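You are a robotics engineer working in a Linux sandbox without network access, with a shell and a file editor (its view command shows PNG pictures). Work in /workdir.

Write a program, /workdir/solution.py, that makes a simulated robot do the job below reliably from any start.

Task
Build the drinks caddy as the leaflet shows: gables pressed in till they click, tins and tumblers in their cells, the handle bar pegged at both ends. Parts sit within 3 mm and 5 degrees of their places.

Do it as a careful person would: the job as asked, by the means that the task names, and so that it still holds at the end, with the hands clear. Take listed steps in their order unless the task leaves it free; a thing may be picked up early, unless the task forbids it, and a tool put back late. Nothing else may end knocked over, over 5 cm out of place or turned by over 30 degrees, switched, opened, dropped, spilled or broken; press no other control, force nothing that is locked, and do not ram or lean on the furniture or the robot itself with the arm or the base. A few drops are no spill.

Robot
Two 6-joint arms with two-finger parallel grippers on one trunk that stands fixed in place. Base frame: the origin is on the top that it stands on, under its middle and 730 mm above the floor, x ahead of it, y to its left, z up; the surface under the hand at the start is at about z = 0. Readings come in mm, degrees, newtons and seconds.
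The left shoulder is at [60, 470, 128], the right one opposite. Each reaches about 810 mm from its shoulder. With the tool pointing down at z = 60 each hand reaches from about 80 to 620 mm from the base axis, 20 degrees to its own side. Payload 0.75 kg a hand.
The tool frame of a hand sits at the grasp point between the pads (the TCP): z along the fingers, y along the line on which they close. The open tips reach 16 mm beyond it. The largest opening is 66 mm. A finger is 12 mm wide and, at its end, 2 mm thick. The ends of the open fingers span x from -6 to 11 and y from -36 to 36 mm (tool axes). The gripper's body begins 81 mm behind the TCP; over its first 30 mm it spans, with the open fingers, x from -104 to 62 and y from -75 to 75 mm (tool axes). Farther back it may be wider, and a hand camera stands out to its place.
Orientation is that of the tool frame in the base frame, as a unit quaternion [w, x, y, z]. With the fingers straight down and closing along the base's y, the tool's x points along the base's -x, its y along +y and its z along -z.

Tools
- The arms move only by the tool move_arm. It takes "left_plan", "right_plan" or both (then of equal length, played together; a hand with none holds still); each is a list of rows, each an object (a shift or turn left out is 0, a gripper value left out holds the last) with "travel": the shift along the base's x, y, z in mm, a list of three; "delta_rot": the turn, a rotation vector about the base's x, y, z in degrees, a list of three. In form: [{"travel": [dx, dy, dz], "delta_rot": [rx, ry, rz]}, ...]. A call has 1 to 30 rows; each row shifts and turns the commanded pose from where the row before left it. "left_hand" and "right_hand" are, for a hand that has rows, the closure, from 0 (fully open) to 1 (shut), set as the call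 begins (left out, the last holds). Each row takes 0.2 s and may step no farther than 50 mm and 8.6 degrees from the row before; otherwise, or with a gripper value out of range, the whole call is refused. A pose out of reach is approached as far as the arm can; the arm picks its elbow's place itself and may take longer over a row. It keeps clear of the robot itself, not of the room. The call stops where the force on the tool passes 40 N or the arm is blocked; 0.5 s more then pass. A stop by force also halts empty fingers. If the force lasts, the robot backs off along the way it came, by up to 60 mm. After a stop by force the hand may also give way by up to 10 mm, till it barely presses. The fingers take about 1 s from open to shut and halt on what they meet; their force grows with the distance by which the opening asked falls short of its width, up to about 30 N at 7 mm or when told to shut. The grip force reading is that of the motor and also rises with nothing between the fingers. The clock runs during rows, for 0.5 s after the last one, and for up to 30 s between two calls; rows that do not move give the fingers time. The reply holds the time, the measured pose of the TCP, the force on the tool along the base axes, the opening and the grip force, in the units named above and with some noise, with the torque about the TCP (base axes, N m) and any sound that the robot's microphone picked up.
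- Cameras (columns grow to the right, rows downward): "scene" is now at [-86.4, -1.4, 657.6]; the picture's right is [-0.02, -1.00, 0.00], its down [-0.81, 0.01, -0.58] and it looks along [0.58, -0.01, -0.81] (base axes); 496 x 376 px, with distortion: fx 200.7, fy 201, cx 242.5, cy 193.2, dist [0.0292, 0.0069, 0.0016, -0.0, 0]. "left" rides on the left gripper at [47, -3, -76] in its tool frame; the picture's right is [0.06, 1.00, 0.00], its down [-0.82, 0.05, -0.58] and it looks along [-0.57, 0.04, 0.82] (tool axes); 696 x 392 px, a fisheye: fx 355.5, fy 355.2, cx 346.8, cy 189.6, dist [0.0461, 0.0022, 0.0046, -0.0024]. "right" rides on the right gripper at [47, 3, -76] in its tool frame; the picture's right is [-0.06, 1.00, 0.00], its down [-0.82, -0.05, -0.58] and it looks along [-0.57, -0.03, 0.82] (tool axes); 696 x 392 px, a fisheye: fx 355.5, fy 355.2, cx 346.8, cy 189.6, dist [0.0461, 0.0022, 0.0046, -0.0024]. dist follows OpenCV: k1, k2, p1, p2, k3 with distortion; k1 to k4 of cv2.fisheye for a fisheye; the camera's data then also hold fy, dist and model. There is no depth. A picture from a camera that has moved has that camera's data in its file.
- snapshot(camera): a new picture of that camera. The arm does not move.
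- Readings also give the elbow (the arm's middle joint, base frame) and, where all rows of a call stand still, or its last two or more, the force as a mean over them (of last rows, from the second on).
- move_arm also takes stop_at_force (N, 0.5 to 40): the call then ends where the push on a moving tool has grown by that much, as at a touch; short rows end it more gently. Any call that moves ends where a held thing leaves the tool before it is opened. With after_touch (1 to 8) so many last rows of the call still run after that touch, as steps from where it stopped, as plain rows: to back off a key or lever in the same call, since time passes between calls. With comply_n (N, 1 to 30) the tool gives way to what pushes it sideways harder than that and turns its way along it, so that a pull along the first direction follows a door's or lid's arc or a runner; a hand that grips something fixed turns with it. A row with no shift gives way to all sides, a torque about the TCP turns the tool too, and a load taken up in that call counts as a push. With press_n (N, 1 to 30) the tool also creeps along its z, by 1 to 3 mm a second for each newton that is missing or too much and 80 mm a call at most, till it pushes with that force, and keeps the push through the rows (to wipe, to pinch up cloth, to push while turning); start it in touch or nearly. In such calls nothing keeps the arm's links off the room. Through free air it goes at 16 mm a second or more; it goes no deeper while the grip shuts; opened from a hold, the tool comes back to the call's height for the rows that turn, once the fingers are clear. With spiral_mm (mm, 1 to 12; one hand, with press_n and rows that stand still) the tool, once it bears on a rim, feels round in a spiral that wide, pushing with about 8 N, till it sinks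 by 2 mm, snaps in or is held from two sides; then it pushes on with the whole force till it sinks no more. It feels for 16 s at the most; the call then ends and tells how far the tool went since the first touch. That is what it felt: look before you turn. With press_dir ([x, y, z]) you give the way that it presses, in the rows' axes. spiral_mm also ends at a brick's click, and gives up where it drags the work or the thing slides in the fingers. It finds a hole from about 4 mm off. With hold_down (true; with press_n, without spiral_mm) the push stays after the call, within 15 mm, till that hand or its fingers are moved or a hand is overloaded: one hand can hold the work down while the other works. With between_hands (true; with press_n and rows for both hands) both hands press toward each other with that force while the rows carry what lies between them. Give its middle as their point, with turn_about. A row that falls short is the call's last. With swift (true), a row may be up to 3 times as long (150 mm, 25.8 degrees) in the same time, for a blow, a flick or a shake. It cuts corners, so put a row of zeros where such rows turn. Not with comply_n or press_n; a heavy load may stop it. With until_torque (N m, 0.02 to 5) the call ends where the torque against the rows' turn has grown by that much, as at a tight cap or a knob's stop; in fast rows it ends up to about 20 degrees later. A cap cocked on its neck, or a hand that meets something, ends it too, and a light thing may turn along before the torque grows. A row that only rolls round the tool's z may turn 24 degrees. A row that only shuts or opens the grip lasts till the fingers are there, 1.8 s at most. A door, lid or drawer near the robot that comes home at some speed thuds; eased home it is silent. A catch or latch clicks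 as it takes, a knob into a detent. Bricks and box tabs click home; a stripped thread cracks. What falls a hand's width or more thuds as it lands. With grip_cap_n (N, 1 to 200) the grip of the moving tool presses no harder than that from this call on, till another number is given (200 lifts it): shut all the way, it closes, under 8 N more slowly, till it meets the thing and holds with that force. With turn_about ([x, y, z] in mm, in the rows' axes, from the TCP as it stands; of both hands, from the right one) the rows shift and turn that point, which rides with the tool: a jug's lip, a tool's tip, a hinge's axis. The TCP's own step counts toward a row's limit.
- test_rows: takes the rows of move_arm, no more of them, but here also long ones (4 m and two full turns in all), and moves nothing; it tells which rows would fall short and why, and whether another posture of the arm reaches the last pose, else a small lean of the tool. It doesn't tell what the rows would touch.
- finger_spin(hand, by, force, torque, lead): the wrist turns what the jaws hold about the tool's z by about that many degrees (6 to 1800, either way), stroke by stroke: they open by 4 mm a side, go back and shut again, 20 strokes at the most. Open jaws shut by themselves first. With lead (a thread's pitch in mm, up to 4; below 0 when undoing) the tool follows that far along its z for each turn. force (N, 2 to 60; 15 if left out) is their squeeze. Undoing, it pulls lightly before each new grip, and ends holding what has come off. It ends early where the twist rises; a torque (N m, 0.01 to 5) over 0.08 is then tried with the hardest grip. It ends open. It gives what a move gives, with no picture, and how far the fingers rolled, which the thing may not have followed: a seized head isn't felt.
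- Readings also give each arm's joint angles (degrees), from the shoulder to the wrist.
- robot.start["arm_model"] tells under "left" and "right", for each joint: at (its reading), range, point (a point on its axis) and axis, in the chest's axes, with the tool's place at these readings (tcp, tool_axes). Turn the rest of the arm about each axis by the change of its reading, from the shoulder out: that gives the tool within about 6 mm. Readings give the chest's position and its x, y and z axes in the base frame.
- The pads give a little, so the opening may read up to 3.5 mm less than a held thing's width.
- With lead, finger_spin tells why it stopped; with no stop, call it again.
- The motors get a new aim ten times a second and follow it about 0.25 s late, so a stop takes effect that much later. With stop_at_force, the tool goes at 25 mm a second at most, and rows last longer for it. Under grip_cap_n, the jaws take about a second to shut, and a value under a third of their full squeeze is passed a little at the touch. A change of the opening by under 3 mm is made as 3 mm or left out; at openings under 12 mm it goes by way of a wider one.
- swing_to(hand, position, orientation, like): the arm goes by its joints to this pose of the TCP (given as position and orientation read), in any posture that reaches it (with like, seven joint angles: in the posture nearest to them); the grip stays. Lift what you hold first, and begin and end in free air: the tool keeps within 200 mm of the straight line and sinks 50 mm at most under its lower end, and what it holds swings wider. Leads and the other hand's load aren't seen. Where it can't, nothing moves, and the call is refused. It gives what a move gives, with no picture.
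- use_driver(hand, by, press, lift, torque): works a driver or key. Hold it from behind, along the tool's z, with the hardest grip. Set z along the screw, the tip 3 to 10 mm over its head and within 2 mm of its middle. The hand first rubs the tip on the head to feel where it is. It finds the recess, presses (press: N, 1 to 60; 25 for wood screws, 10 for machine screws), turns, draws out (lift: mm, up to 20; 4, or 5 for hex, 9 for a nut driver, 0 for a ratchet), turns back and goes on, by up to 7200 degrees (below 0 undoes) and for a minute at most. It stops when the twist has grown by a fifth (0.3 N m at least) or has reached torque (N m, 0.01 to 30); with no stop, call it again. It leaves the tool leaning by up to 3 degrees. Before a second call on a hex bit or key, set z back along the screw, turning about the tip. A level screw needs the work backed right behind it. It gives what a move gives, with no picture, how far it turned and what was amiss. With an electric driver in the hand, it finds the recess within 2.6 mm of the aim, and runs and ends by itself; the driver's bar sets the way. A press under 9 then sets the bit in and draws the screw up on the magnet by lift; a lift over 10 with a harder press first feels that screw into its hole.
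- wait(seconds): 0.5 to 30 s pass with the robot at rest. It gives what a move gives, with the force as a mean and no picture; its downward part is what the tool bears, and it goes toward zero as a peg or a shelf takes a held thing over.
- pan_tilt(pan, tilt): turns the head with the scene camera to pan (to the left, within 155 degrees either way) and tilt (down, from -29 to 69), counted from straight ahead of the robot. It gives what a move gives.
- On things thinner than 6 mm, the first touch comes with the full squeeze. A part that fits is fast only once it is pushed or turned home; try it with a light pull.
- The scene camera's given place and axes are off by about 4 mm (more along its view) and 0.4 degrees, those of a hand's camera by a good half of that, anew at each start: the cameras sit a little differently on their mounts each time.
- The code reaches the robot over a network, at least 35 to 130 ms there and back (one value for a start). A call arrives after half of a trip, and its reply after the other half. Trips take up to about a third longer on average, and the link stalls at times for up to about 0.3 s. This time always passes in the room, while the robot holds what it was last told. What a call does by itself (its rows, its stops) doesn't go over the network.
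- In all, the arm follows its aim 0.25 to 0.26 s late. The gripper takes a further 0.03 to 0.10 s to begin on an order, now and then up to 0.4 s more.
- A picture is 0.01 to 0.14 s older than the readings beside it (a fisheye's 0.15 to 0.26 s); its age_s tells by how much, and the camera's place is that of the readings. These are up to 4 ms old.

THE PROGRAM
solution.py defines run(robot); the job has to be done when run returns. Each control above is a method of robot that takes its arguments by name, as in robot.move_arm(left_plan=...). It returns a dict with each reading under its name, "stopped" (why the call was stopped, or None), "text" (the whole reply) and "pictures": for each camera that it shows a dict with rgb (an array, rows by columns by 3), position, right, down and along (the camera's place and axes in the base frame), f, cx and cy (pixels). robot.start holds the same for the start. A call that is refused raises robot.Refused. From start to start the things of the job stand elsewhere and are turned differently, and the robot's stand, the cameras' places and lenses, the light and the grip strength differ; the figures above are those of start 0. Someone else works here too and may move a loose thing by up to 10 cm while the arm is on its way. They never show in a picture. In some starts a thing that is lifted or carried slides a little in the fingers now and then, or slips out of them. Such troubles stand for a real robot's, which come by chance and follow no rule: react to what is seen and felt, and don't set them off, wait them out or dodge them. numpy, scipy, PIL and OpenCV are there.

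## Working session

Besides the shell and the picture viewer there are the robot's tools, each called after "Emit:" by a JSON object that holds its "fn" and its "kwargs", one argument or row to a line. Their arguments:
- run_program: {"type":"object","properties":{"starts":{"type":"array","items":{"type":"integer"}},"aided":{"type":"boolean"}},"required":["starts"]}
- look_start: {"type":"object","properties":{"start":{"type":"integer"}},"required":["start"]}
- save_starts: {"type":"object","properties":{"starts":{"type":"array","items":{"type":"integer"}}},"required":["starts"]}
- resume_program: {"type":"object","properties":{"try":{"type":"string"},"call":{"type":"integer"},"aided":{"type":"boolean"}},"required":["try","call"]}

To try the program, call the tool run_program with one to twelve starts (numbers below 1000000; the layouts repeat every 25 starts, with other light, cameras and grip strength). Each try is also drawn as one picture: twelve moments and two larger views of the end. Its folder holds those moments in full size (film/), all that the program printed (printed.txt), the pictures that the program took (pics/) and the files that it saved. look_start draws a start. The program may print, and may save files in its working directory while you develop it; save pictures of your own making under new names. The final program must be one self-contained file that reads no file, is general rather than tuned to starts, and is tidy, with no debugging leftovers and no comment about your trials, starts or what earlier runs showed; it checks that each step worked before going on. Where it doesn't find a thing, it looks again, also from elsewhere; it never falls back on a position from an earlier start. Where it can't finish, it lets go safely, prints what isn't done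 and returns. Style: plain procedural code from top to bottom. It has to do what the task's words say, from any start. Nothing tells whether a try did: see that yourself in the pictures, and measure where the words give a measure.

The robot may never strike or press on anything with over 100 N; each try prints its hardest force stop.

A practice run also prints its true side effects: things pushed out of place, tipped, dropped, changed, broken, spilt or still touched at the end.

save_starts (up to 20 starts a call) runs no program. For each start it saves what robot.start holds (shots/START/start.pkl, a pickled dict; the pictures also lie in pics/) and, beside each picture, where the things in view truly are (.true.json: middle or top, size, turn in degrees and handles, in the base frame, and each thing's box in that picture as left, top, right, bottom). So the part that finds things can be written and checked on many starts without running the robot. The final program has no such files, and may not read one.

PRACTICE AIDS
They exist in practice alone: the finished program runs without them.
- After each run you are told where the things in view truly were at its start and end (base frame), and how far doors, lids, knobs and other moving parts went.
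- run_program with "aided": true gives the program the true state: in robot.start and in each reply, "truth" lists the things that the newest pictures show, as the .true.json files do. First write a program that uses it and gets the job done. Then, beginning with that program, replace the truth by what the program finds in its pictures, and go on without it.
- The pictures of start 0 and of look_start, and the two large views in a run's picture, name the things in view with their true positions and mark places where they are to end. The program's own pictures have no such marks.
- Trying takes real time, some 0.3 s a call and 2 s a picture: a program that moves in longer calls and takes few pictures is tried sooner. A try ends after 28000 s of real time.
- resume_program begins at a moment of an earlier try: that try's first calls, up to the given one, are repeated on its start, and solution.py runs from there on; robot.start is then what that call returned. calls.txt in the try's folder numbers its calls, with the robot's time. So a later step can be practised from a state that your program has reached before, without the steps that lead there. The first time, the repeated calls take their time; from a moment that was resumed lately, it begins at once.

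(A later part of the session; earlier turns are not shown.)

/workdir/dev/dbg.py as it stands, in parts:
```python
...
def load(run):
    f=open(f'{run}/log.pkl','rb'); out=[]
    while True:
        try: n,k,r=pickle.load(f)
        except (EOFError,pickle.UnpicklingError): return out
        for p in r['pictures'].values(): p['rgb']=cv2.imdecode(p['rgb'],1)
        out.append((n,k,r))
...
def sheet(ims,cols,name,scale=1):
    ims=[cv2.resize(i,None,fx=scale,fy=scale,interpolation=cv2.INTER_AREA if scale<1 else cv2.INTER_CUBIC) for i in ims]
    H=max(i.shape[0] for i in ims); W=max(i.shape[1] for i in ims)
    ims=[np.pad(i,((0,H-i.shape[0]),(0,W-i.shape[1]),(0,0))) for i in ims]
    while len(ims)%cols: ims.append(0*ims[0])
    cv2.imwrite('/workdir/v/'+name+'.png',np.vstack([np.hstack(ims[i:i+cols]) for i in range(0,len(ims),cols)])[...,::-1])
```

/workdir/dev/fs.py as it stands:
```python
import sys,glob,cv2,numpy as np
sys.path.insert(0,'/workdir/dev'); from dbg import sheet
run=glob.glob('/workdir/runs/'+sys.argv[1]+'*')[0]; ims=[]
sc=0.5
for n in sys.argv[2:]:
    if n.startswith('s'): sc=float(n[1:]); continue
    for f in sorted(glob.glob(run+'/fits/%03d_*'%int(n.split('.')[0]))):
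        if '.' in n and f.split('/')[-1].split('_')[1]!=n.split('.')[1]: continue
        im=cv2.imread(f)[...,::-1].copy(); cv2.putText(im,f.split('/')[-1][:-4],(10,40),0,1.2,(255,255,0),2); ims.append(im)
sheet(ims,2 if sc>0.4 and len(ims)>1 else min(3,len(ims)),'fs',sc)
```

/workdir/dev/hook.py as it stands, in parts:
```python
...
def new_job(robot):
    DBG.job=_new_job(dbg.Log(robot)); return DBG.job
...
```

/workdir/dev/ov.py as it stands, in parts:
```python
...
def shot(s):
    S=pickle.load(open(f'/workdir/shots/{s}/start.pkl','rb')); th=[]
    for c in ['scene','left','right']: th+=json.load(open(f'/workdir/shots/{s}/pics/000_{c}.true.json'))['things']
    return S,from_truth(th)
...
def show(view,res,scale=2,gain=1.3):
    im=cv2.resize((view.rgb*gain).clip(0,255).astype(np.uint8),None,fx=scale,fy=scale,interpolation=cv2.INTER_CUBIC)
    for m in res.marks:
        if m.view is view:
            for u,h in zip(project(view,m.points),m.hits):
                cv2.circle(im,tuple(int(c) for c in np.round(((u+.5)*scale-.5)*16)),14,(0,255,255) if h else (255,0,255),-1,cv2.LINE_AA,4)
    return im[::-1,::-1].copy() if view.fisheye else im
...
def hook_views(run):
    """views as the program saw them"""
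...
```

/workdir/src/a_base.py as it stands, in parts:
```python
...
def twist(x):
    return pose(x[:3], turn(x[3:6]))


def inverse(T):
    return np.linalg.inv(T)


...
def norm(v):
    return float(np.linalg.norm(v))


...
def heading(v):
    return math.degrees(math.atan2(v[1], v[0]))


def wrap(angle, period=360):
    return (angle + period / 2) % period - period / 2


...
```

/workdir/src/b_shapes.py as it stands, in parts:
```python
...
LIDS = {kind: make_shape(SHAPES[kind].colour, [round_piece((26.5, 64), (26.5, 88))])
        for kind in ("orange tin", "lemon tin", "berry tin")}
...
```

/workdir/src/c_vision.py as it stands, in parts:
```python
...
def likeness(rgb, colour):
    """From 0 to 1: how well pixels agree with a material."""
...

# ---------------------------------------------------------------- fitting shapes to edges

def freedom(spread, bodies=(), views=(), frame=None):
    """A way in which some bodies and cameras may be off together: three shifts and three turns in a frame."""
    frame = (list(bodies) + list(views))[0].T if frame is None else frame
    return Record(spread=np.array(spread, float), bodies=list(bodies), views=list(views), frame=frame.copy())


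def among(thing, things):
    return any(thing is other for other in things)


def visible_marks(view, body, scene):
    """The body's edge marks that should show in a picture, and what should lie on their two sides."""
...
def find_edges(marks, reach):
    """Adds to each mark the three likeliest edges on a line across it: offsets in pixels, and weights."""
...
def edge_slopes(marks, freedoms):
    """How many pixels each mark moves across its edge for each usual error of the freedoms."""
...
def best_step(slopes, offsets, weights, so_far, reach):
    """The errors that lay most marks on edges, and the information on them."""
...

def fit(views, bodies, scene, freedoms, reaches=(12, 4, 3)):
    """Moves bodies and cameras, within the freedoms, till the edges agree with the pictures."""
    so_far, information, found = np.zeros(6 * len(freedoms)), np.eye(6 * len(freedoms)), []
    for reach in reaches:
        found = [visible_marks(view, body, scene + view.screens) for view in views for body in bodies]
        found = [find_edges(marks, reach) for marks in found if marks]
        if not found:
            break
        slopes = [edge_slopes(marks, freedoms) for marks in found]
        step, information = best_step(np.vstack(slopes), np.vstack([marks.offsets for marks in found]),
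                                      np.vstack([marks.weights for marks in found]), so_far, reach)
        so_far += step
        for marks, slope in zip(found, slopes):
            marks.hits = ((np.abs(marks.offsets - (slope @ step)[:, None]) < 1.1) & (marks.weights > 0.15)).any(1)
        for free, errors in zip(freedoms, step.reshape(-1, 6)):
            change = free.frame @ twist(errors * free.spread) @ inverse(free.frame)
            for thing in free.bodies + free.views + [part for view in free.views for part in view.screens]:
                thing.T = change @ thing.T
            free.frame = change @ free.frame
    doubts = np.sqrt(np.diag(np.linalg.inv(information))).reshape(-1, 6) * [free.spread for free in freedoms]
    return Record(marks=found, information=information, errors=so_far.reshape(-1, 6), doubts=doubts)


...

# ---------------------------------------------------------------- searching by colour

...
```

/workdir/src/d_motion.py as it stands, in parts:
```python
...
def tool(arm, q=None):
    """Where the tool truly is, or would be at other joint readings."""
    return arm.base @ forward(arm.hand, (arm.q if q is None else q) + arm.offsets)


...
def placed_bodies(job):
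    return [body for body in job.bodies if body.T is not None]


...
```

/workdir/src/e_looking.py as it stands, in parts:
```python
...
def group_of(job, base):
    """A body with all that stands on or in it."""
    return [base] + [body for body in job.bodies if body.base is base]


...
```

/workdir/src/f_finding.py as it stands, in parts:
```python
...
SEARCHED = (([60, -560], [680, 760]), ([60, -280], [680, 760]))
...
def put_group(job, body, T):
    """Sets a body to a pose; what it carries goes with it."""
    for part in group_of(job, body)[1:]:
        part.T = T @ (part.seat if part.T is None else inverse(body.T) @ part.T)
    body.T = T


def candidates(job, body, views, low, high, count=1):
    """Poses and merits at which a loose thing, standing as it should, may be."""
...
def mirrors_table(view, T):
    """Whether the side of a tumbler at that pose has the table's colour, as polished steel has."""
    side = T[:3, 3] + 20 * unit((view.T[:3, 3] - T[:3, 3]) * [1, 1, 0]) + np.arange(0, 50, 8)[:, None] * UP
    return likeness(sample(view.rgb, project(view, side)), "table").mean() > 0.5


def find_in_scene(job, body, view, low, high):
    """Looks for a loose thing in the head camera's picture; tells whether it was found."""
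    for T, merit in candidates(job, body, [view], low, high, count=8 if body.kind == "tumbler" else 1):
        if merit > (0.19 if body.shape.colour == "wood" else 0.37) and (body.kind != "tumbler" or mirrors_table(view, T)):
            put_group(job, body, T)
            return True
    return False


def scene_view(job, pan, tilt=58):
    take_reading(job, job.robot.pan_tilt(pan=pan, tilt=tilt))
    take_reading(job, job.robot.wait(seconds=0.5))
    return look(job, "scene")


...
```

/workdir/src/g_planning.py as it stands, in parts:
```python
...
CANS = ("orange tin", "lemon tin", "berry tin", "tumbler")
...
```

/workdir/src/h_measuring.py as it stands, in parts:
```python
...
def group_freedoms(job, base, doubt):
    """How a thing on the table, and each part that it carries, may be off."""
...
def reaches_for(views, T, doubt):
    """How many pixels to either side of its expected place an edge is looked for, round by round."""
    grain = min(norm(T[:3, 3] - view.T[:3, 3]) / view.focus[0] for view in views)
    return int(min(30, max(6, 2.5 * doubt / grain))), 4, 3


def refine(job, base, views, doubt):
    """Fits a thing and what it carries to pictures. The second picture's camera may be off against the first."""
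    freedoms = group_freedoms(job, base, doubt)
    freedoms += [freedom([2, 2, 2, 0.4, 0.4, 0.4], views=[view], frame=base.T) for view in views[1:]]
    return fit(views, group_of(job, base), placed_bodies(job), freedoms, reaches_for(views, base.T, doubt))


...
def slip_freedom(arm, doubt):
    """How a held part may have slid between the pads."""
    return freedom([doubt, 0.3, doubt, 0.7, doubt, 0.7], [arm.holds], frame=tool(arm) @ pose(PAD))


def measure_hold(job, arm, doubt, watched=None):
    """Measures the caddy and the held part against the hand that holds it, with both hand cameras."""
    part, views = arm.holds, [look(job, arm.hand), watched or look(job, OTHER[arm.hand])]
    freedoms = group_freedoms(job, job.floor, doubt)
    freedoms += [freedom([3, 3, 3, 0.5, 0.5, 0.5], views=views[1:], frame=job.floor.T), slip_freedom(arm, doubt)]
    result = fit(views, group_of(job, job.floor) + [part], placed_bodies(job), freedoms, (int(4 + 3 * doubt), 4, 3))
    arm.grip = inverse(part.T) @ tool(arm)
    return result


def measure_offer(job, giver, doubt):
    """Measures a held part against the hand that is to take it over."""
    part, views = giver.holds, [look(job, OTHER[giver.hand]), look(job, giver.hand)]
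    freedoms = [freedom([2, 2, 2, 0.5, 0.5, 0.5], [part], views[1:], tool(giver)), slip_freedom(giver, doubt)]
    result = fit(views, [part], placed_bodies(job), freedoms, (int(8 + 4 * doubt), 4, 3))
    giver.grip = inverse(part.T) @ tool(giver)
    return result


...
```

View /workdir/v/t.png

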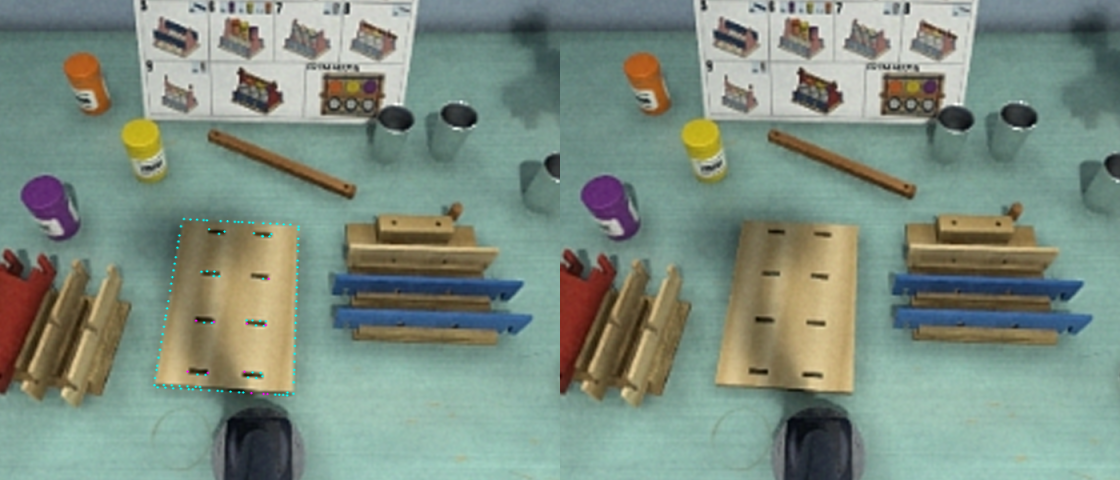

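```bash
cd /workdir && python - <<'E'
p='src/c_vision.py'; s=open(p).read()
a=s.index('def fit(views'); b=s.index('# ---------------------------------------------------------------- searching by colour')
s=s[:a]+'''def riders(free):
    return free.bodies + free.views + [screen for view in free.views for screen in view.screens]


def displace(free, errors):
    change = free.frame @ twist(errors * free.spread) @ inverse(free.frame)
    for thing in riders(free):
        thing.T = change @ thing.T
    free.frame = change @ free.frame


def fit(views, bodies, scene, freedoms, reaches):
    """Moves bodies and cameras, within the freedoms, till the edges agree with the pictures."""
    freedoms = [Record(**vars(free)) for free in freedoms]
    so_far, information, found = np.zeros(6 * len(freedoms)), np.eye(6 * len(freedoms)), []
    for reach in reaches:
        found = [visible_marks(view, body, scene + view.screens) for view in views for body in bodies]
        found = [find_edges(marks, reach) for marks in found if marks]
        if not found:
            break
        for marks in found:
            marks.slopes = edge_slopes(marks, freedoms)
        step, information = best_step(*(np.vstack([getattr(marks, name) for marks in found])
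                                        for name in ("slopes", "offsets", "weights")), so_far, reach)
        so_far += step
        for marks in found:
            marks.hits = ((np.abs(marks.offsets - (marks.slopes @ step)[:, None]) < 1.1) & (marks.weights > 0.15)).any(1)
        for free, errors in zip(freedoms, step.reshape(-1, 6)):
            displace(free, errors)
    return Record(marks=found, information=information, errors=so_far.reshape(-1, 6))


def support(result, *bodies):
    """The share of some bodies' expected edges that the pictures showed."""
    hits = [marks.hits for marks in result.marks if among(marks.body, bodies)]
    return sum(hit.sum() for hit in hits) / (sum(len(hit) for hit in hits) + 5)


def firmness(result, bodies):
    """The support of just those edges that hold the first freedom in its worst direction."""
    shown, expected = np.zeros((6, 6)), np.zeros((6, 6))
    for marks in result.marks:
        if among(marks.body, bodies):
            slopes = marks.slopes[:, :6]
            shown += slopes[marks.hits].T @ slopes[marks.hits]
            expected += slopes.T @ slopes
    slack = (1e-3 * np.trace(expected) + 1e-9) * np.eye(6)
    return np.linalg.eigvals(np.linalg.solve(expected + slack, shown + slack * support(result, *bodies))).real.min()


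def fit_widely(views, bodies, scene, freedoms, reaches, tries=10):
    """The best of some fits, each begun with what the first freedom moves somewhere else; a firm one is the last."""
    things, judged = [thing for free in freedoms for thing in riders(free)], freedoms[0].bodies
    starts, results = [thing.T for thing in things], []
    for errors in np.vstack([np.zeros(6), 2 * np.random.default_rng(5).normal(size=(tries, 6))]):
        for thing, T in zip(things, starts):
            thing.T = T
        loose = [Record(**vars(free)) for free in freedoms]
        displace(loose[0], errors * (freedoms[0].spread > 1.2))
        result = fit(views, bodies, scene, loose, reaches)
        result.firmness, result.poses = firmness(result, judged), [thing.T for thing in things]
        results.append(result)
        if result.firmness > FIRM:
            break
    best = max(results, key=lambda result: support(result, *judged) + 0.5 * result.firmness + 0.04 * (result is results[0]))
    for thing, T in zip(things, best.poses):
        thing.T = T
    return best


'''+s[b:]
s=s.replace('''# ---------------------------------------------------------------- fitting shapes to edges
''','''# ---------------------------------------------------------------- fitting shapes to edges

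FIRM = 0.35

''')
open(p,'w').write(s)

p='src/h_measuring.py'; s=open(p).read()
s=s.replace("def refine(job, base, views, doubt):","def refine(job, base, views, doubt, tries=0):")
s=s.replace("    return fit(views, group_of(job, base), placed_bodies(job), freedoms, reaches_for(views, base.T, doubt))","    return fit_widely(views, group_of(job, base), placed_bodies(job), freedoms, reaches_for(views, base.T, doubt), tries)")
s=s.replace("""    freedoms = group_freedoms(job, job.floor, doubt)
    freedoms += [freedom([3, 3, 3, 0.5, 0.5, 0.5], views=views[1:], frame=job.floor.T), slip_freedom(arm, doubt)]
    result = fit(views, group_of(job, job.floor) + [part], placed_bodies(job), freedoms, (int(4 + 3 * doubt), 4, 3))
""","""    freedoms = [slip_freedom(arm, doubt), freedom([3, 3, 3, 0.5, 0.5, 0.5], views=views[1:], frame=job.floor.T)]
    freedoms += group_freedoms(job, job.floor, doubt)
    result = fit_widely(views, group_of(job, job.floor) + [part], placed_bodies(job), freedoms, (int(4 + 3 * doubt), 4, 3))
""")
s=s.replace("""    freedoms = [freedom([2, 2, 2, 0.5, 0.5, 0.5], [part], views[1:], tool(giver)), slip_freedom(giver, doubt)]
    result = fit(views,""","""    freedoms = [slip_freedom(giver, doubt), freedom([2, 2, 2, 0.5, 0.5, 0.5], [part], views[1:], tool(giver))]
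    result = fit_widely(views,""")
open(p,'w').write(s)

p='src/f_finding.py'; s=open(p).read()
a=s.index('def find_in_scene'); b=s.index('def scene_view')
s=s[:a]+'''def find_standing(job, body, view, low, high):
    """Looks in a picture for a loose thing that stands as it should; tells whether it was found."""
    group, found = group_of(job, body), []
    for T, merit in candidates(job, body, [view], low, high, count=8 if body.kind == "tumbler" else 4):
        if merit > (0.1 if body.shape.colour == "wood" else 0.37) and (body.kind != "tumbler" or mirrors_table(view, T)):
            put_group(job, body, T)
            found.append((merit + support(refine(job, body, [view], 5), *group), [part.T for part in group]))
    best = max(found, key=lambda item: item[0], default=(0, None))
    for number, part in enumerate(group):
        part.T = best[1][number] if best[0] > 0.65 else None
    return body.T is not None


'''+s[b:]
s=s.replace("find_in_scene(","find_standing(")
open(p,'w').write(s)
E
cat > dev/t1.py <<'E'
exec(open('/workdir/dev/ov.py').read())
import time
_ref=refine
for run,s in (('021_start25',25),('021_start26',26),('021_start40',15),('021_start44',19),('011_start13',13),('015_start5',5)):
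    V=hook_views('runs/'+run); S,B=shot(s); job=new_job(Record(start=S)); t=time.time(); out=[]
    for body in job.bodies:
        if body.base is None and body.kind!='peg':
            L=[]
            def refine(job,b,v,d): 
                r=_ref(job,b,v,d); L.append('%.2f'%support(r,*group_of(job,b))); return r
            ok=any(find_standing(job,body,v,*SEARCHED[body.kind in LIDS]) for v in V[2::-1])
            e=min(([*(body.T[:2,3]-b.T[:2,3]).round(),round(wrap(heading(body.T[:3,0])-heading(b.T[:3,0]),180))*(body.kind not in CANS)] for b in B if b.kind==body.kind),key=lambda e:norm(e[:2])) if ok else None
            out.append('%s %s %s'%(body.kind[:2],np.int32(e) if ok else None,','.join(L)))
    print(run,'%.0fs'%(time.time()-t),' | '.join(out))
E
export OMP_NUM_THREADS=1 OPENBLAS_NUM_THREADS=1; python dev/t1.py | sed 's/  */ /g'
```

```text
021_start25 5s fl [3 4 0] 0.87,0.27,0.28,0.39 | pl [5 0 0] 0.73,0.51 | ra [0 7 1] 0.79,0.39 | ba [ 0 6 -1] 0.91 | or [-5 -2 0] 0.68 | le [-2 0 0] 0.64 | be [ 1 -2 0] 0.56 | tu [-6 9 0] 0.24,0.32,0.22 | tu [-6 11 0] 0.23,0.26 | tu [-7 8 0] 0.27
021_start26 5s fl [10 -1 -1] 0.93,0.29,0.19,0.27 | pl [ 9 -2 1] 0.70,0.48 | ra [8 1 0] 0.85,0.47 | ba [10 2 0] 0.93 | or [10 -2 0] 0.74 | le [ 9 -2 0] 0.62 | be [10 -3 0] 0.69 | tu [6 4 0] 0.31,0.28,0.29 | tu [5 2 0] 0.30,0.26,0.19 | tu [6 0 0] 0.23
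021_start40 5s fl [3 6 0] 0.95,0.09,0.26,0.27 | pl [ 7 8 -1] 0.63,0.47 | ra [-1 3 -1] 0.77,0.42 | ba [ 6 47 -1] 0.74 | or [12 7 0] 0.70 | le [9 6 0] 0.75 | be [14 12 0] 0.62 | tu [5 2 0] 0.29,0.21,0.29 | tu [4 0 0] 0.22,0.25 | tu [ 4 -2 0] 0.24
021_start44 5s fl [5 8 0] 0.89,0.28,0.30,0.23 | pl [ 2 10 0] 0.65 | ra [1 5 0] 0.74,0.46 | ba [ 7 10 0] 0.94 | or [ 7 12 0] 0.76 | le [ 7 11 0] 0.62 | be [ 7 14 0] 0.60 | tu [5 7 0] 0.28,0.38 | tu [4 6 0] 0.26 | tu [8 4 0] 0.26
011_start13 5s fl [-5 8 1] 0.88,0.38,0.24,0.32 | pl [-6 5 0] 0.69 | ra [-5 8 1] 0.78 | ba [-7 6 1] 0.90 | or [-9 5 0] 0.74 | le [-9 5 0] 0.76 | be [-8 3 0] 0.54 | tu [-5 10 0] 0.36,0.25,0.37 | tu [-7 9 0] 0.29,0.28 | tu [-10 9 0] 0.29
015_start5 5s fl [5 3 1] 0.95,0.27,0.26,0.27 | pl [4 3 1] 0.81,0.48 | ra [3 3 0] 0.76,0.40 | ba [5 4 0] 0.93 | or [6 3 0] 0.72 | le [5 3 0] 0.74 | be [7 5 0] 0.66 | tu [7 1 0] 0.43,0.29,0.32 | tu [3 4 0] 0.31,0.29 | tu [5 6 0] 0.30
```

```bash
cd /workdir && cat > dev/t1.py <<'E'
exec(open('/workdir/dev/ov.py').read())
V=hook_views('runs/021_start40'); S,B=shot(15); job=new_job(Record(start=S)); v=V[2]
for body in job.bodies[:3]: find_standing(job,body,v,*SEARCHED[0])
bar=job.bodies[10]; find_standing(job,bar,v,*SEARCHED[0]); r=refine(job,bar,[v],5); print(r.firmness)
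im=show(v,r,3)[250:650,450:1050]; m=np.uint8(255*likeness(v.rgb,'brown')); m=cv2.resize(np.dstack([m]*3),None,fx=3,fy=3)[250:650,450:1050]
sheet([im,m],2,'t',1)
E
python dev/t1.py
```

```text
0.2649690187122815
```

View /workdir/v/t.png

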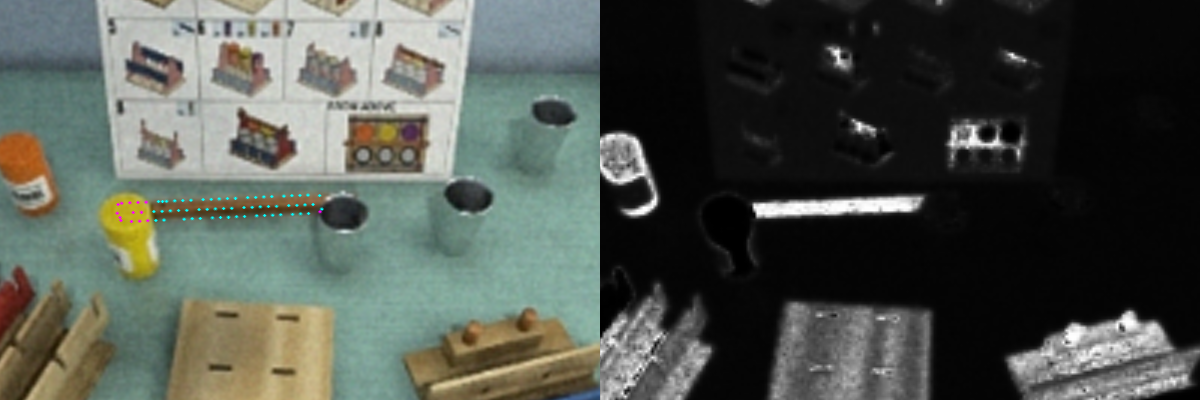

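```bash
cd /workdir && cat > dev/jq.py <<'E'
import sys; sys.path.insert(0,'/workdir/dev')
from dbg import *
import glob
L=[x for x in load(glob.glob('/workdir/runs/'+sys.argv[1]+'*')[0]) if x[0]!='note']; h=sys.argv[2]
for i in range(int(sys.argv[3]),int(sys.argv[4])+1):
    n,k,r=L[i]
    if h+'_position' in r: print(i,n,len(k.get(h+'_plan',[])),r[h+'_position'],np.array(r[h+'_joint angles'])[[0,1,3,4,5,6]],r[h+'_force'],r[h+'_grip_width'],r.get('heard',''),r['stopped'] or '')
E
python dev/jq.py 021_start40 left 152 165; ./lg 021_start40 "==== gable" 200 | grep -E "grasp|bear|heard|after" | head -12; python dev/fs.py 021_start40 49 s0.5
```

```text
152 move_arm 5 [159.7, -65.3, 129.0] [79.2 43.1 42.7  0.8 95.1 48. ] [1.3, -3.3, 3.9] 5.0  
155 move_arm 2 [159.5, -65.5, 124.2] [79.2 43.1 43.6  0.7 94.3 47.9] [2.3, -10.2, 3.4] 5.0  
156 move_arm 2 [159.5, -65.8, 122.7] [79.2 43.1 43.9  0.7 93.9 47.9] [3.6, -16.2, 3.6] 5.0  
157 move_arm 6 [159.3, -65.4, 115.4] [79.2 42.9 45.6  0.7 92.4 47.9] [3.9, -20.6, 2.5] 5.0  
158 move_arm 5 [159.5, -66.0, 112.9] [79.2 42.6 46.6  0.7 91.4 47.9] [3.2, -19.2, 3.7] 5.0  
159 move_arm 10 [159.3, -64.5, 113.0] [79.2 42.2 47.3  0.8 91.1 47.9] [-0.6, 5.2, -2.9] 5.0  
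160 move_arm 10 [159.0, -63.6, 112.8] [79.2 42.1 47.6  0.9 91.  47.8] [-0.1, 0.1, 1.2] 5.0  
161 move_arm 10 [159.1, -62.9, 112.5] [79.2 41.7 48.3  0.8 90.6 47.8] [2.5, -14.7, 16.3] 5.0  
162 move_arm 10 [159.0, -61.4, 112.5] [79.1 41.5 48.7  0.9 90.7 47.7] [-0.9, 8.8, 11.1] 5.0  
163 move_arm 10 [159.5, -60.9, 112.2] [79.  41.1 49.4  1.  90.  47.6] [4.5, -16.3, 26.5] 5.0  
164 move_arm 10 [159.0, -60.7, 114.7] [79.  41.  49.2  1.2 90.3 47.5] [-1.7, 4.6, -5.7] 5.0  
[107 210] grasp gable left 6 [283.4 333.3 20.4] lean 0 tool [-0 0 -1]
[125 241] KEY heard snap
[126 243] bear [-0 -0 -6] [-0.4 0.5 0.5 -0.1 -0.2 0.2] [1.2 -2.8 12.9]
[127 246] bear [-0 -0 -12] [-0.2 0.5 0.4 -0.2 -0.3 0.2] [3 -5.9 20.2]
[128 249] bear [-0 -0 -18] [0 0.3 -0.7 -0.3 -0.5 0.2] [-0.4 -1.4 20.5]
[129 251] bear [-0 -0 -24] [0.3 0 -2.7 -0.4 -0.6 0.4] [4.6 -7.9 27.9]
[130 254] bear [-0 -0 -30] [-0.7 0.1 -6.4 -0.5 -0.6 0.4] [3.7 -7 28.4]
[131 256] bear [0 0 0] [-0.9 -0.1 -6.5 -0.5 -0.5 0.3] [0.2 0.8 4.6]
[136 261] after [('gab', ([0.3, -0.5, -1.5]))] [210.84 20.03 59.39]
[140 272] grasp gable left 6 [268.1 290.9 21.7] lean 0 tool [-0 0 -1]
[159 306] bear [-0 -0 -6] [-0.9 0.8 1.8 -0.1 -0 0 ] [-0.6 5.2 -2.9]
[160 309] bear [-0 -0 -12] [-1.8 1.6 1.5 -0.1 0.1 -0 ] [-0.1 0.1 1.2]
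```

View /workdir/v/fs.png

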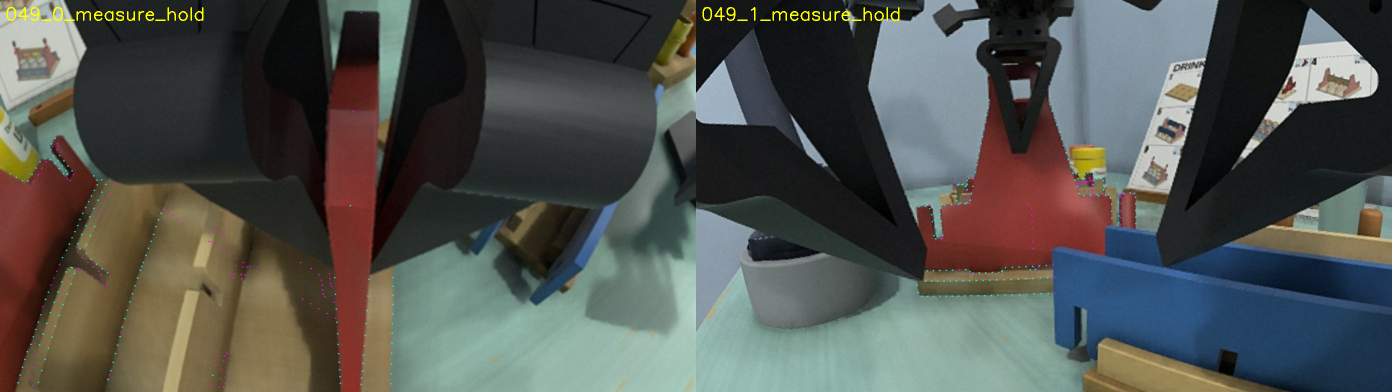

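```bash
cd /workdir && ls && wc -l src/*.py dev/*.py && cp -r src bak/src_ctx5 && cat src/a_base.py src/b_shapes.py
```

```text
bak
dev
lg
pics
runs
shots
solution.py
src
start0
tab.py
v
   167 src/a_base.py
   156 src/b_shapes.py
   361 src/c_vision.py
   305 src/d_motion.py
   182 src/e_looking.py
    85 src/f_finding.py
   364 src/g_planning.py
   131 src/h_measuring.py
   169 src/i_handling.py
    51 src/k_job.py
     6 dev/build.py
    38 dev/cal1.py
    18 dev/cal2.py
    36 dev/cal3.py
    18 dev/cal4.py
    16 dev/cal5.py
    28 dev/cal6.py
    29 dev/cam0.py
    32 dev/dbg.py
    50 dev/exp.py
    24 dev/fr1.py
    20 dev/fr2.py
    10 dev/fs.py
    29 dev/geo1.py
    16 dev/geo2.py
    60 dev/hook.py
     5 dev/id1.py
    18 dev/id2.py
    27 dev/id3.py
    11 dev/jl.py
     7 dev/jq.py
    38 dev/kin.py
    90 dev/ov.py
    10 dev/pl1.py
    40 dev/pl2.py
    13 dev/pl3.py
    11 dev/sh.py
     6 dev/t1.py
    18 dev/tips.py
     8 dev/w1.py
    29 dev/x1.py
    39 dev/x2.py
    19 dev/x3.py
    31 dev/x4.py
  2821 total
"""Builds the drinks caddy. Lengths are in mm, angles in degrees, poses are 4 x 4 matrices."""
import functools
import itertools
import math
from types import SimpleNamespace as Record

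import cv2
import numpy as np
from scipy import ndimage
from scipy.optimize import least_squares
from scipy.spatial import ConvexHull
from scipy.spatial.transform import Rotation

HANDS = ("left", "right")
OTHER = {"left": "right", "right": "left"}
UP = np.array([0.0, 0.0, 1.0])
DOWN = np.diag([-1.0, 1.0, -1.0])


class Trouble(Exception):
    """A step did not work."""


class NoWay(Trouble):
    """An arm cannot get to a pose; it has not moved."""


# ---------------------------------------------------------------- poses

def rx(a):
    c, s = math.cos(math.radians(a)), math.sin(math.radians(a))
    return np.array([[1, 0, 0], [0, c, -s], [0, s, c]])


def ry(a):
    c, s = math.cos(math.radians(a)), math.sin(math.radians(a))
    return np.array([[c, 0, s], [0, 1, 0], [-s, 0, c]])


def rz(a):
    c, s = math.cos(math.radians(a)), math.sin(math.radians(a))
    return np.array([[c, -s, 0], [s, c, 0], [0, 0, 1]])


def turn(vector):
    return cv2.Rodrigues(np.radians(np.asarray(vector, float)))[0]


def turn_vector(R):
    return Rotation.from_matrix(R).as_rotvec(degrees=True)


def pose(p=(0, 0, 0), R=None):
    T = np.eye(4)
    T[:3, 3] = p
    if R is not None:
        T[:3, :3] = R
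    return T


def twist(x):
    return pose(x[:3], turn(x[3:6]))


def inverse(T):
    return np.linalg.inv(T)


def apply(T, points):
    return np.asarray(points, float) @ T[:3, :3].T + T[:3, 3]


def shifted(T, by):
    return pose(T[:3, 3] + by, T[:3, :3])


def gap(A, B):
    """Shift and turn, in base axes, that lead from pose A to pose B."""
    return np.r_[B[:3, 3] - A[:3, 3], turn_vector(B[:3, :3] @ A[:3, :3].T)]


def moved(T, step):
    return pose(T[:3, 3] + step[:3], turn(step[3:]) @ T[:3, :3])


def norm(v):
    return float(np.linalg.norm(v))


def unit(v):
    return v / np.maximum(np.linalg.norm(v, axis=-1, keepdims=True), 1e-9)


def heading(v):
    return math.degrees(math.atan2(v[1], v[0]))


def wrap(angle, period=360):
    return (angle + period / 2) % period - period / 2


def lean(T):
    return math.degrees(math.acos(min(1.0, max(-1.0, T[2, 2]))))


# ---------------------------------------------------------------- the arms' geometry

SHOULDER = {"left": np.array([60.0, 470.0, 128.0]), "right": np.array([60.0, -470.0, 128.0])}
ELBOW = np.array([59.55, 0.0, 300.0])
FOREARM, WRIST_TO_TCP = 300.0, 199.8
JOINT_SIGNS = {"left": np.array([-1, 1, 1, -1, 1, -1]), "right": np.ones(6)}
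JOINT_LOW = np.array([-170, -99, 27, -168, 8, -168])
JOINT_HIGH = np.array([170, 65, 170, 168, 122, 168])


def chain(hand, q):
    """The tool's pose, and a point on and the direction of each joint's axis."""
    R0 = rz(q[0])
    R1 = R0 @ ry(q[1])
    R2 = R1 @ ry(q[2])
    R3 = R2 @ rz(q[3])
    R5 = R3 @ ry(q[4]) @ rz(q[5])
    shoulder = SHOULDER[hand]
    elbow = shoulder + R1 @ ELBOW
    wrist = elbow + FOREARM * R2[:, 2]
    points = np.array([shoulder, shoulder, elbow, wrist, wrist, wrist])
    axes = np.array([UP, R0[:, 1], R0[:, 1], R2[:, 2], R3[:, 1], R5[:, 2]])
    return pose(wrist + WRIST_TO_TCP * R5[:, 2], R5), points, axes


def forward(hand, q):
    return chain(hand, q)[0]


def jacobian(hand, q):
    """The tool's shift and turn for one degree of each joint."""
    T, points, axes = chain(hand, q)
    return np.hstack([np.radians(np.cross(axes, T[:3, 3] - points)), axes]).T


def solve_joints(hand, T):
    """Joint angles for tool poses, elbow up; beyond the arm's length the elbow is past its limit."""
    x, y, z = np.moveaxis(T[..., :3, 3] - WRIST_TO_TCP * T[..., :3, 2] - SHOULDER[hand], -1, 0)
    upper, kink = norm(ELBOW), math.atan2(ELBOW[0], ELBOW[2])
    bend = np.arccos(np.clip((x * x + y * y + z * z - upper ** 2 - FOREARM ** 2) / (2 * upper * FOREARM), -1, 1))
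    swing = np.arctan2(y, x)
    raised = np.arctan2(np.hypot(x, y), z) - np.arctan2(FOREARM * np.sin(bend), upper + FOREARM * np.cos(bend))
    c0, s0, c, s = np.cos(swing), np.sin(swing), np.cos(raised + bend), np.sin(raised + bend)
    M = np.stack([c0 * c, s0 * c, -s, -s0, c0, 0 * s, c0 * s, s0 * s, c], -1).reshape(x.shape + (3, 3)) @ T[..., :3, :3]
    return np.degrees(np.stack([swing, raised - kink, bend + kink, np.arctan2(M[..., 1, 2], M[..., 0, 2]),
                                np.arccos(M[..., 2, 2].clip(-1, 1)), np.arctan2(M[..., 2, 1], -M[..., 2, 0])], -1))


def spare_of(q):
    """How many degrees the joints have left before their limits."""
    return np.minimum(q - JOINT_LOW, JOINT_HIGH - q).min(-1)


def read_joints(hand, reading):
    """Joint angles as the motors tell them, sharpened by the finer position reading."""
    q = np.array(reading[hand + "_joint angles"])[[0, 1, 3, 4, 5, 6]] * JOINT_SIGNS[hand]
    w, x, y, z = reading[hand + "_orientation"]
    T = pose(reading[hand + "_position"], Rotation.from_quat([x, y, z, w]).as_matrix())
    weights = np.array([8, 8, 8, 20, 20, 20.0])
    A = np.vstack([jacobian(hand, q) * weights[:, None], 20 * np.eye(6)])
    b = np.r_[gap(forward(hand, q), T) * weights, np.zeros(6)]
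    return q + np.linalg.lstsq(A, b, rcond=None)[0]


# ---------------------------------------------------------------- shapes
#
# A shape is a union of convex pieces. It has marks along its outer edges: a point, the edge's
# direction and the normals of the two faces that meet there.

def box(x0, x1, y0, y1, z0, z1):
    return np.array(list(itertools.product((x0, x1), (y0, y1), (z0, z1))), float)


def slab(*corners):
    """A piece of 6 mm board, from its outline in x and z."""
    return np.array([[x, y, z] for x, z in corners for y in (-3, 3)], float)


def round_piece(*rings, sides=24):
    """A turned piece, from radii and heights."""
    angles = np.arange(sides) * 2 * math.pi / sides
    return np.array([[r * math.cos(a), r * math.sin(a), z] for r, z in rings for a in angles])


def depth_in(shape, points):
    """How far points lie outside a shape (near corners, somewhat less); negative inside."""
    heights = points @ shape.planes[:, :3].T + shape.planes[:, 3]
    return np.maximum.reduceat(heights, shape.firsts, axis=1).min(1)


def make_shape(colour, pieces, spacing=5.0):
    planes, firsts, marks = [], [], []
    for corners in pieces:
        hull = ConvexHull(corners)
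        firsts.append(len(planes))
        planes += list(hull.equations[np.unique(hull.equations.round(4) + 0, axis=0, return_index=True)[1]])
        for i, j in itertools.product(range(len(hull.simplices)) if spacing else (), range(3)):
            one, two = hull.equations[i, :3], hull.equations[hull.neighbors[i, j], :3]
            if i < hull.neighbors[i, j] and one @ two < 0.9999:
                a, b = corners[np.delete(hull.simplices[i], j)]
                count = max(1, round(norm(b - a) / spacing))
                marks += [[a + (b - a) * (k + 0.5) / count, unit(b - a), one, two] for k in range(count)]
    corners = np.vstack(pieces)
    shape = Record(colour=colour, planes=np.array(planes), firsts=np.array(firsts), corners=corners,
                   low=corners.min(0), high=corners.max(0))
    point, along, one, two = np.array(marks).reshape(-1, 4, 3).transpose(1, 0, 2)
    cosine = (one * two).sum(1, keepdims=True)
    probes = (one + two, 0.5 * one - unit(two - cosine * one), 0.5 * two - unit(one - cosine * two))
    keep = np.all([depth_in(shape, point + 0.2 * probe) > 0 for probe in probes], axis=0)
    shape.marks, shape.along, shape.one, shape.two = point[keep], along[keep], one[keep], two[keep]
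    return shape


def notched(length, notches, from_top):
    """A 50 mm board with half-laps."""
    root, rim, lead = (25, 50, 46) if from_top else (25, 0, 4)
    pieces = [box(-length / 2, length / 2, -3, 3, root, 50 - rim)]
    ends = [-length / 2] + [x + side * 3.3 for x in notches for side in (-1, 1)] + [length / 2]
    for a, b in zip(ends[::2], ends[1::2]):
        cut_a, cut_b = 1.7 * (a > ends[0]), 1.7 * (b < ends[-1])
        pieces.append(slab((a, root), (b, root), (a, lead), (b, lead), (a + cut_a, rim), (b - cut_b, rim)))
    return pieces


def floor_pieces():
    strips = [box(-117, 117, a, b, -12, 0) for a, b in ((-83, -45.3), (-20.7, 20.7), (45.3, 83))]
    ends = [-117] + [x + side * 3.3 for x in (-99, -33, 33, 99) for side in (-1, 1)] + [117]
    return strips + [box(a, b, y - 12.3, y + 12.3, -12, 0) for a, b in zip(ends[::2], ends[1::2]) for y in (-33, 33)]


def cheeks(length, slots):
    return [box(-length / 2, length / 2, y + side * 3.6, y + side * 8.8, 10, 30) for y in slots for side in (-1, 1)]


HOLE_HEIGHT = 128.0
TABS = [box(x - 12, x + 12, -3, 3, -11, 0) for x in (-33, 33)]
NECK = [slab((-40, 50), (40, 50), (-21, 119.5), (21, 119.5)),
        box(-21, -8.5, -3, 3, 119.5, 136.5), box(8.5, 21, -3, 3, 119.5, 136.5),
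        slab((-21, 136.5), (21, 136.5), (-21, 139), (21, 139), (-13, 147), (13, 147))]
PLATE_SLOTS = (-67.5, -22.5, 22.5, 67.5)
RAIL_SLOTS = (0, -45, -90)
BAR_SECTIONS = ((-126, 6), (-122, 8), (122, 8), (126, 6))
SHAPES = {
    "floor": make_shape("wood", floor_pieces()),
    "divider": make_shape("wood", notched(162, (-66, 0, 66), True) + TABS),
    "gable": make_shape("red", notched(162, (-66, 66), True) + TABS + NECK),
    "middle rail": make_shape("wood", notched(190, (-33, 33), False)),
    "side rail": make_shape("blue", notched(230, (-99, -33, 33, 99), False)),
    "bar": make_shape("brown", [np.vstack([box(x, x, -r, r, -r, r)[:4] for x, r in BAR_SECTIONS])]),
    "peg": make_shape("brown", [round_piece((8, 4), (8, 24), (6, 26), sides=16),
                                round_piece((2, -26), (3, -22), (3, 4), sides=16)], 3.0),
    "orange tin": make_shape("orange", [round_piece((26.5, 0), (26.5, 88))]),
    "lemon tin": make_shape("yellow", [round_piece((26.5, 0), (26.5, 88))]),
    "berry tin": make_shape("purple", [round_piece((26.5, 0), (26.5, 88))]),
    "tumbler": make_shape("steel", [round_piece((22, 0), (26.8, 84))]),
    "plate rack": make_shape("wood", [box(-60, 60, -82.5, 82.5, 0, 10)] + cheeks(110, PLATE_SLOTS), 8.0),
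    "rail rack": make_shape("wood", [box(-90, 90, -105, 65, 0, 10), box(-50, 50, 37.5, 62.5, 10, 40)]
                            + cheeks(170, RAIL_SLOTS), 8.0),
}
MOUTH = make_shape("steel", [round_piece((25.5, 83.5), (25.5, 84))])
LIDS = {kind: make_shape(SHAPES[kind].colour, [round_piece((26.5, 64), (26.5, 88))])
        for kind in ("orange tin", "lemon tin", "berry tin")}
TELLING = dict(LIDS, tumbler=MOUTH)
FINGER = np.array([[x, y, z] for xs, ys, z in (((-4, 9), (0, 2.5), 16.5), ((-17, 19), (0, 15), -22),
                                               ((-29, 30), (4, 25), -52), ((-29, 30), (4, 25), -70))
                   for x in xs for y in ys], float)
FINGERS = [make_shape("dark", [FINGER * [1, side, 1]], 8.0) for side in (-1, 1)]
FINGERTIP = np.vstack([box(-1.56, 8.36, -0.07, 1.77, 15.6, 15.6), box(-11.6, 13.85, 2.72, 13.88, -12, -12)])[::2]
FINGERTIPS = [make_shape("black", [FINGERTIP * [1, side, 1]], 1.0) for side in (-1, 1)]
PALM = make_shape("dark", [box(-32, 32, -77, 77, -118, -68), box(30, 64, -14, 14, -92, -70),
                           box(-106, -30, -24, 24, -138, -82), box(-38, 38, -38, 38, -200, -118)], 12.0)


def new_body(kind, T=None, shape=None):
    return Record(kind=kind, shape=shape or SHAPES[kind], T=T)


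def finger_bodies(T, opening, shapes):
    return [new_body("finger", T @ pose([0, side * opening / 2, 0]), shape) for side, shape in zip((-1, 1), shapes)]


def gripper_bodies(T, opening):
    return finger_bodies(T, opening, FINGERS) + [new_body("palm", T, PALM)]


def cast(bodies, eye, rays):
    """For each ray: how far it gets, the number of the body that it meets (-1 for none) and the normal there."""
    reach, met, normals = np.full(len(rays), 1e4), np.full(len(rays), -1), np.tile(UP, (len(rays), 1))
    for number, body in enumerate(bodies):
        shape = body.shape
        origin, local = apply(inverse(body.T), eye), rays @ body.T[:3, :3] + 1e-9
        low, high = (shape.low - origin) / local, (shape.high - origin) / local
        near = np.flatnonzero(np.maximum(np.minimum(low, high).max(1), 0) < np.maximum(low, high).min(1))
        if not len(near):
            continue
        slopes = local[near] @ shape.planes[:, :3].T
        crossings = -(shape.planes[:, :3] @ origin + shape.planes[:, 3]) / slopes
        entries = np.where(slopes < 0, crossings, -1e6)
        enter = np.maximum.reduceat(entries, shape.firsts, axis=1)
        leave = np.minimum.reduceat(np.where(slopes > 0, crossings, 1e6), shape.firsts, axis=1)
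        first = np.where((enter < leave) & (enter > 0), enter, 1e6).min(1)
        hit = first < reach[near]
        faces = np.abs(entries[hit] - first[hit, None]).argmin(1)
        reach[near[hit]], met[near[hit]] = first[hit], number
        normals[near[hit]] = shape.planes[faces, :3] @ body.T[:3, :3].T
    return reach, met, normals


def link_body(a, b, radius):
    way = unit(b - a)
    side = unit(np.cross(way, [0.1, 0.2, 1]))
    T = pose(a, np.array([side, np.cross(way, side), way]).T)
    return new_body("link", T, link_shape(round(norm(b - a)), radius))


@functools.cache
def link_shape(length, radius):
    return make_shape("dark", [round_piece((radius, -radius), (radius, length + radius), sides=8)], 0)
```

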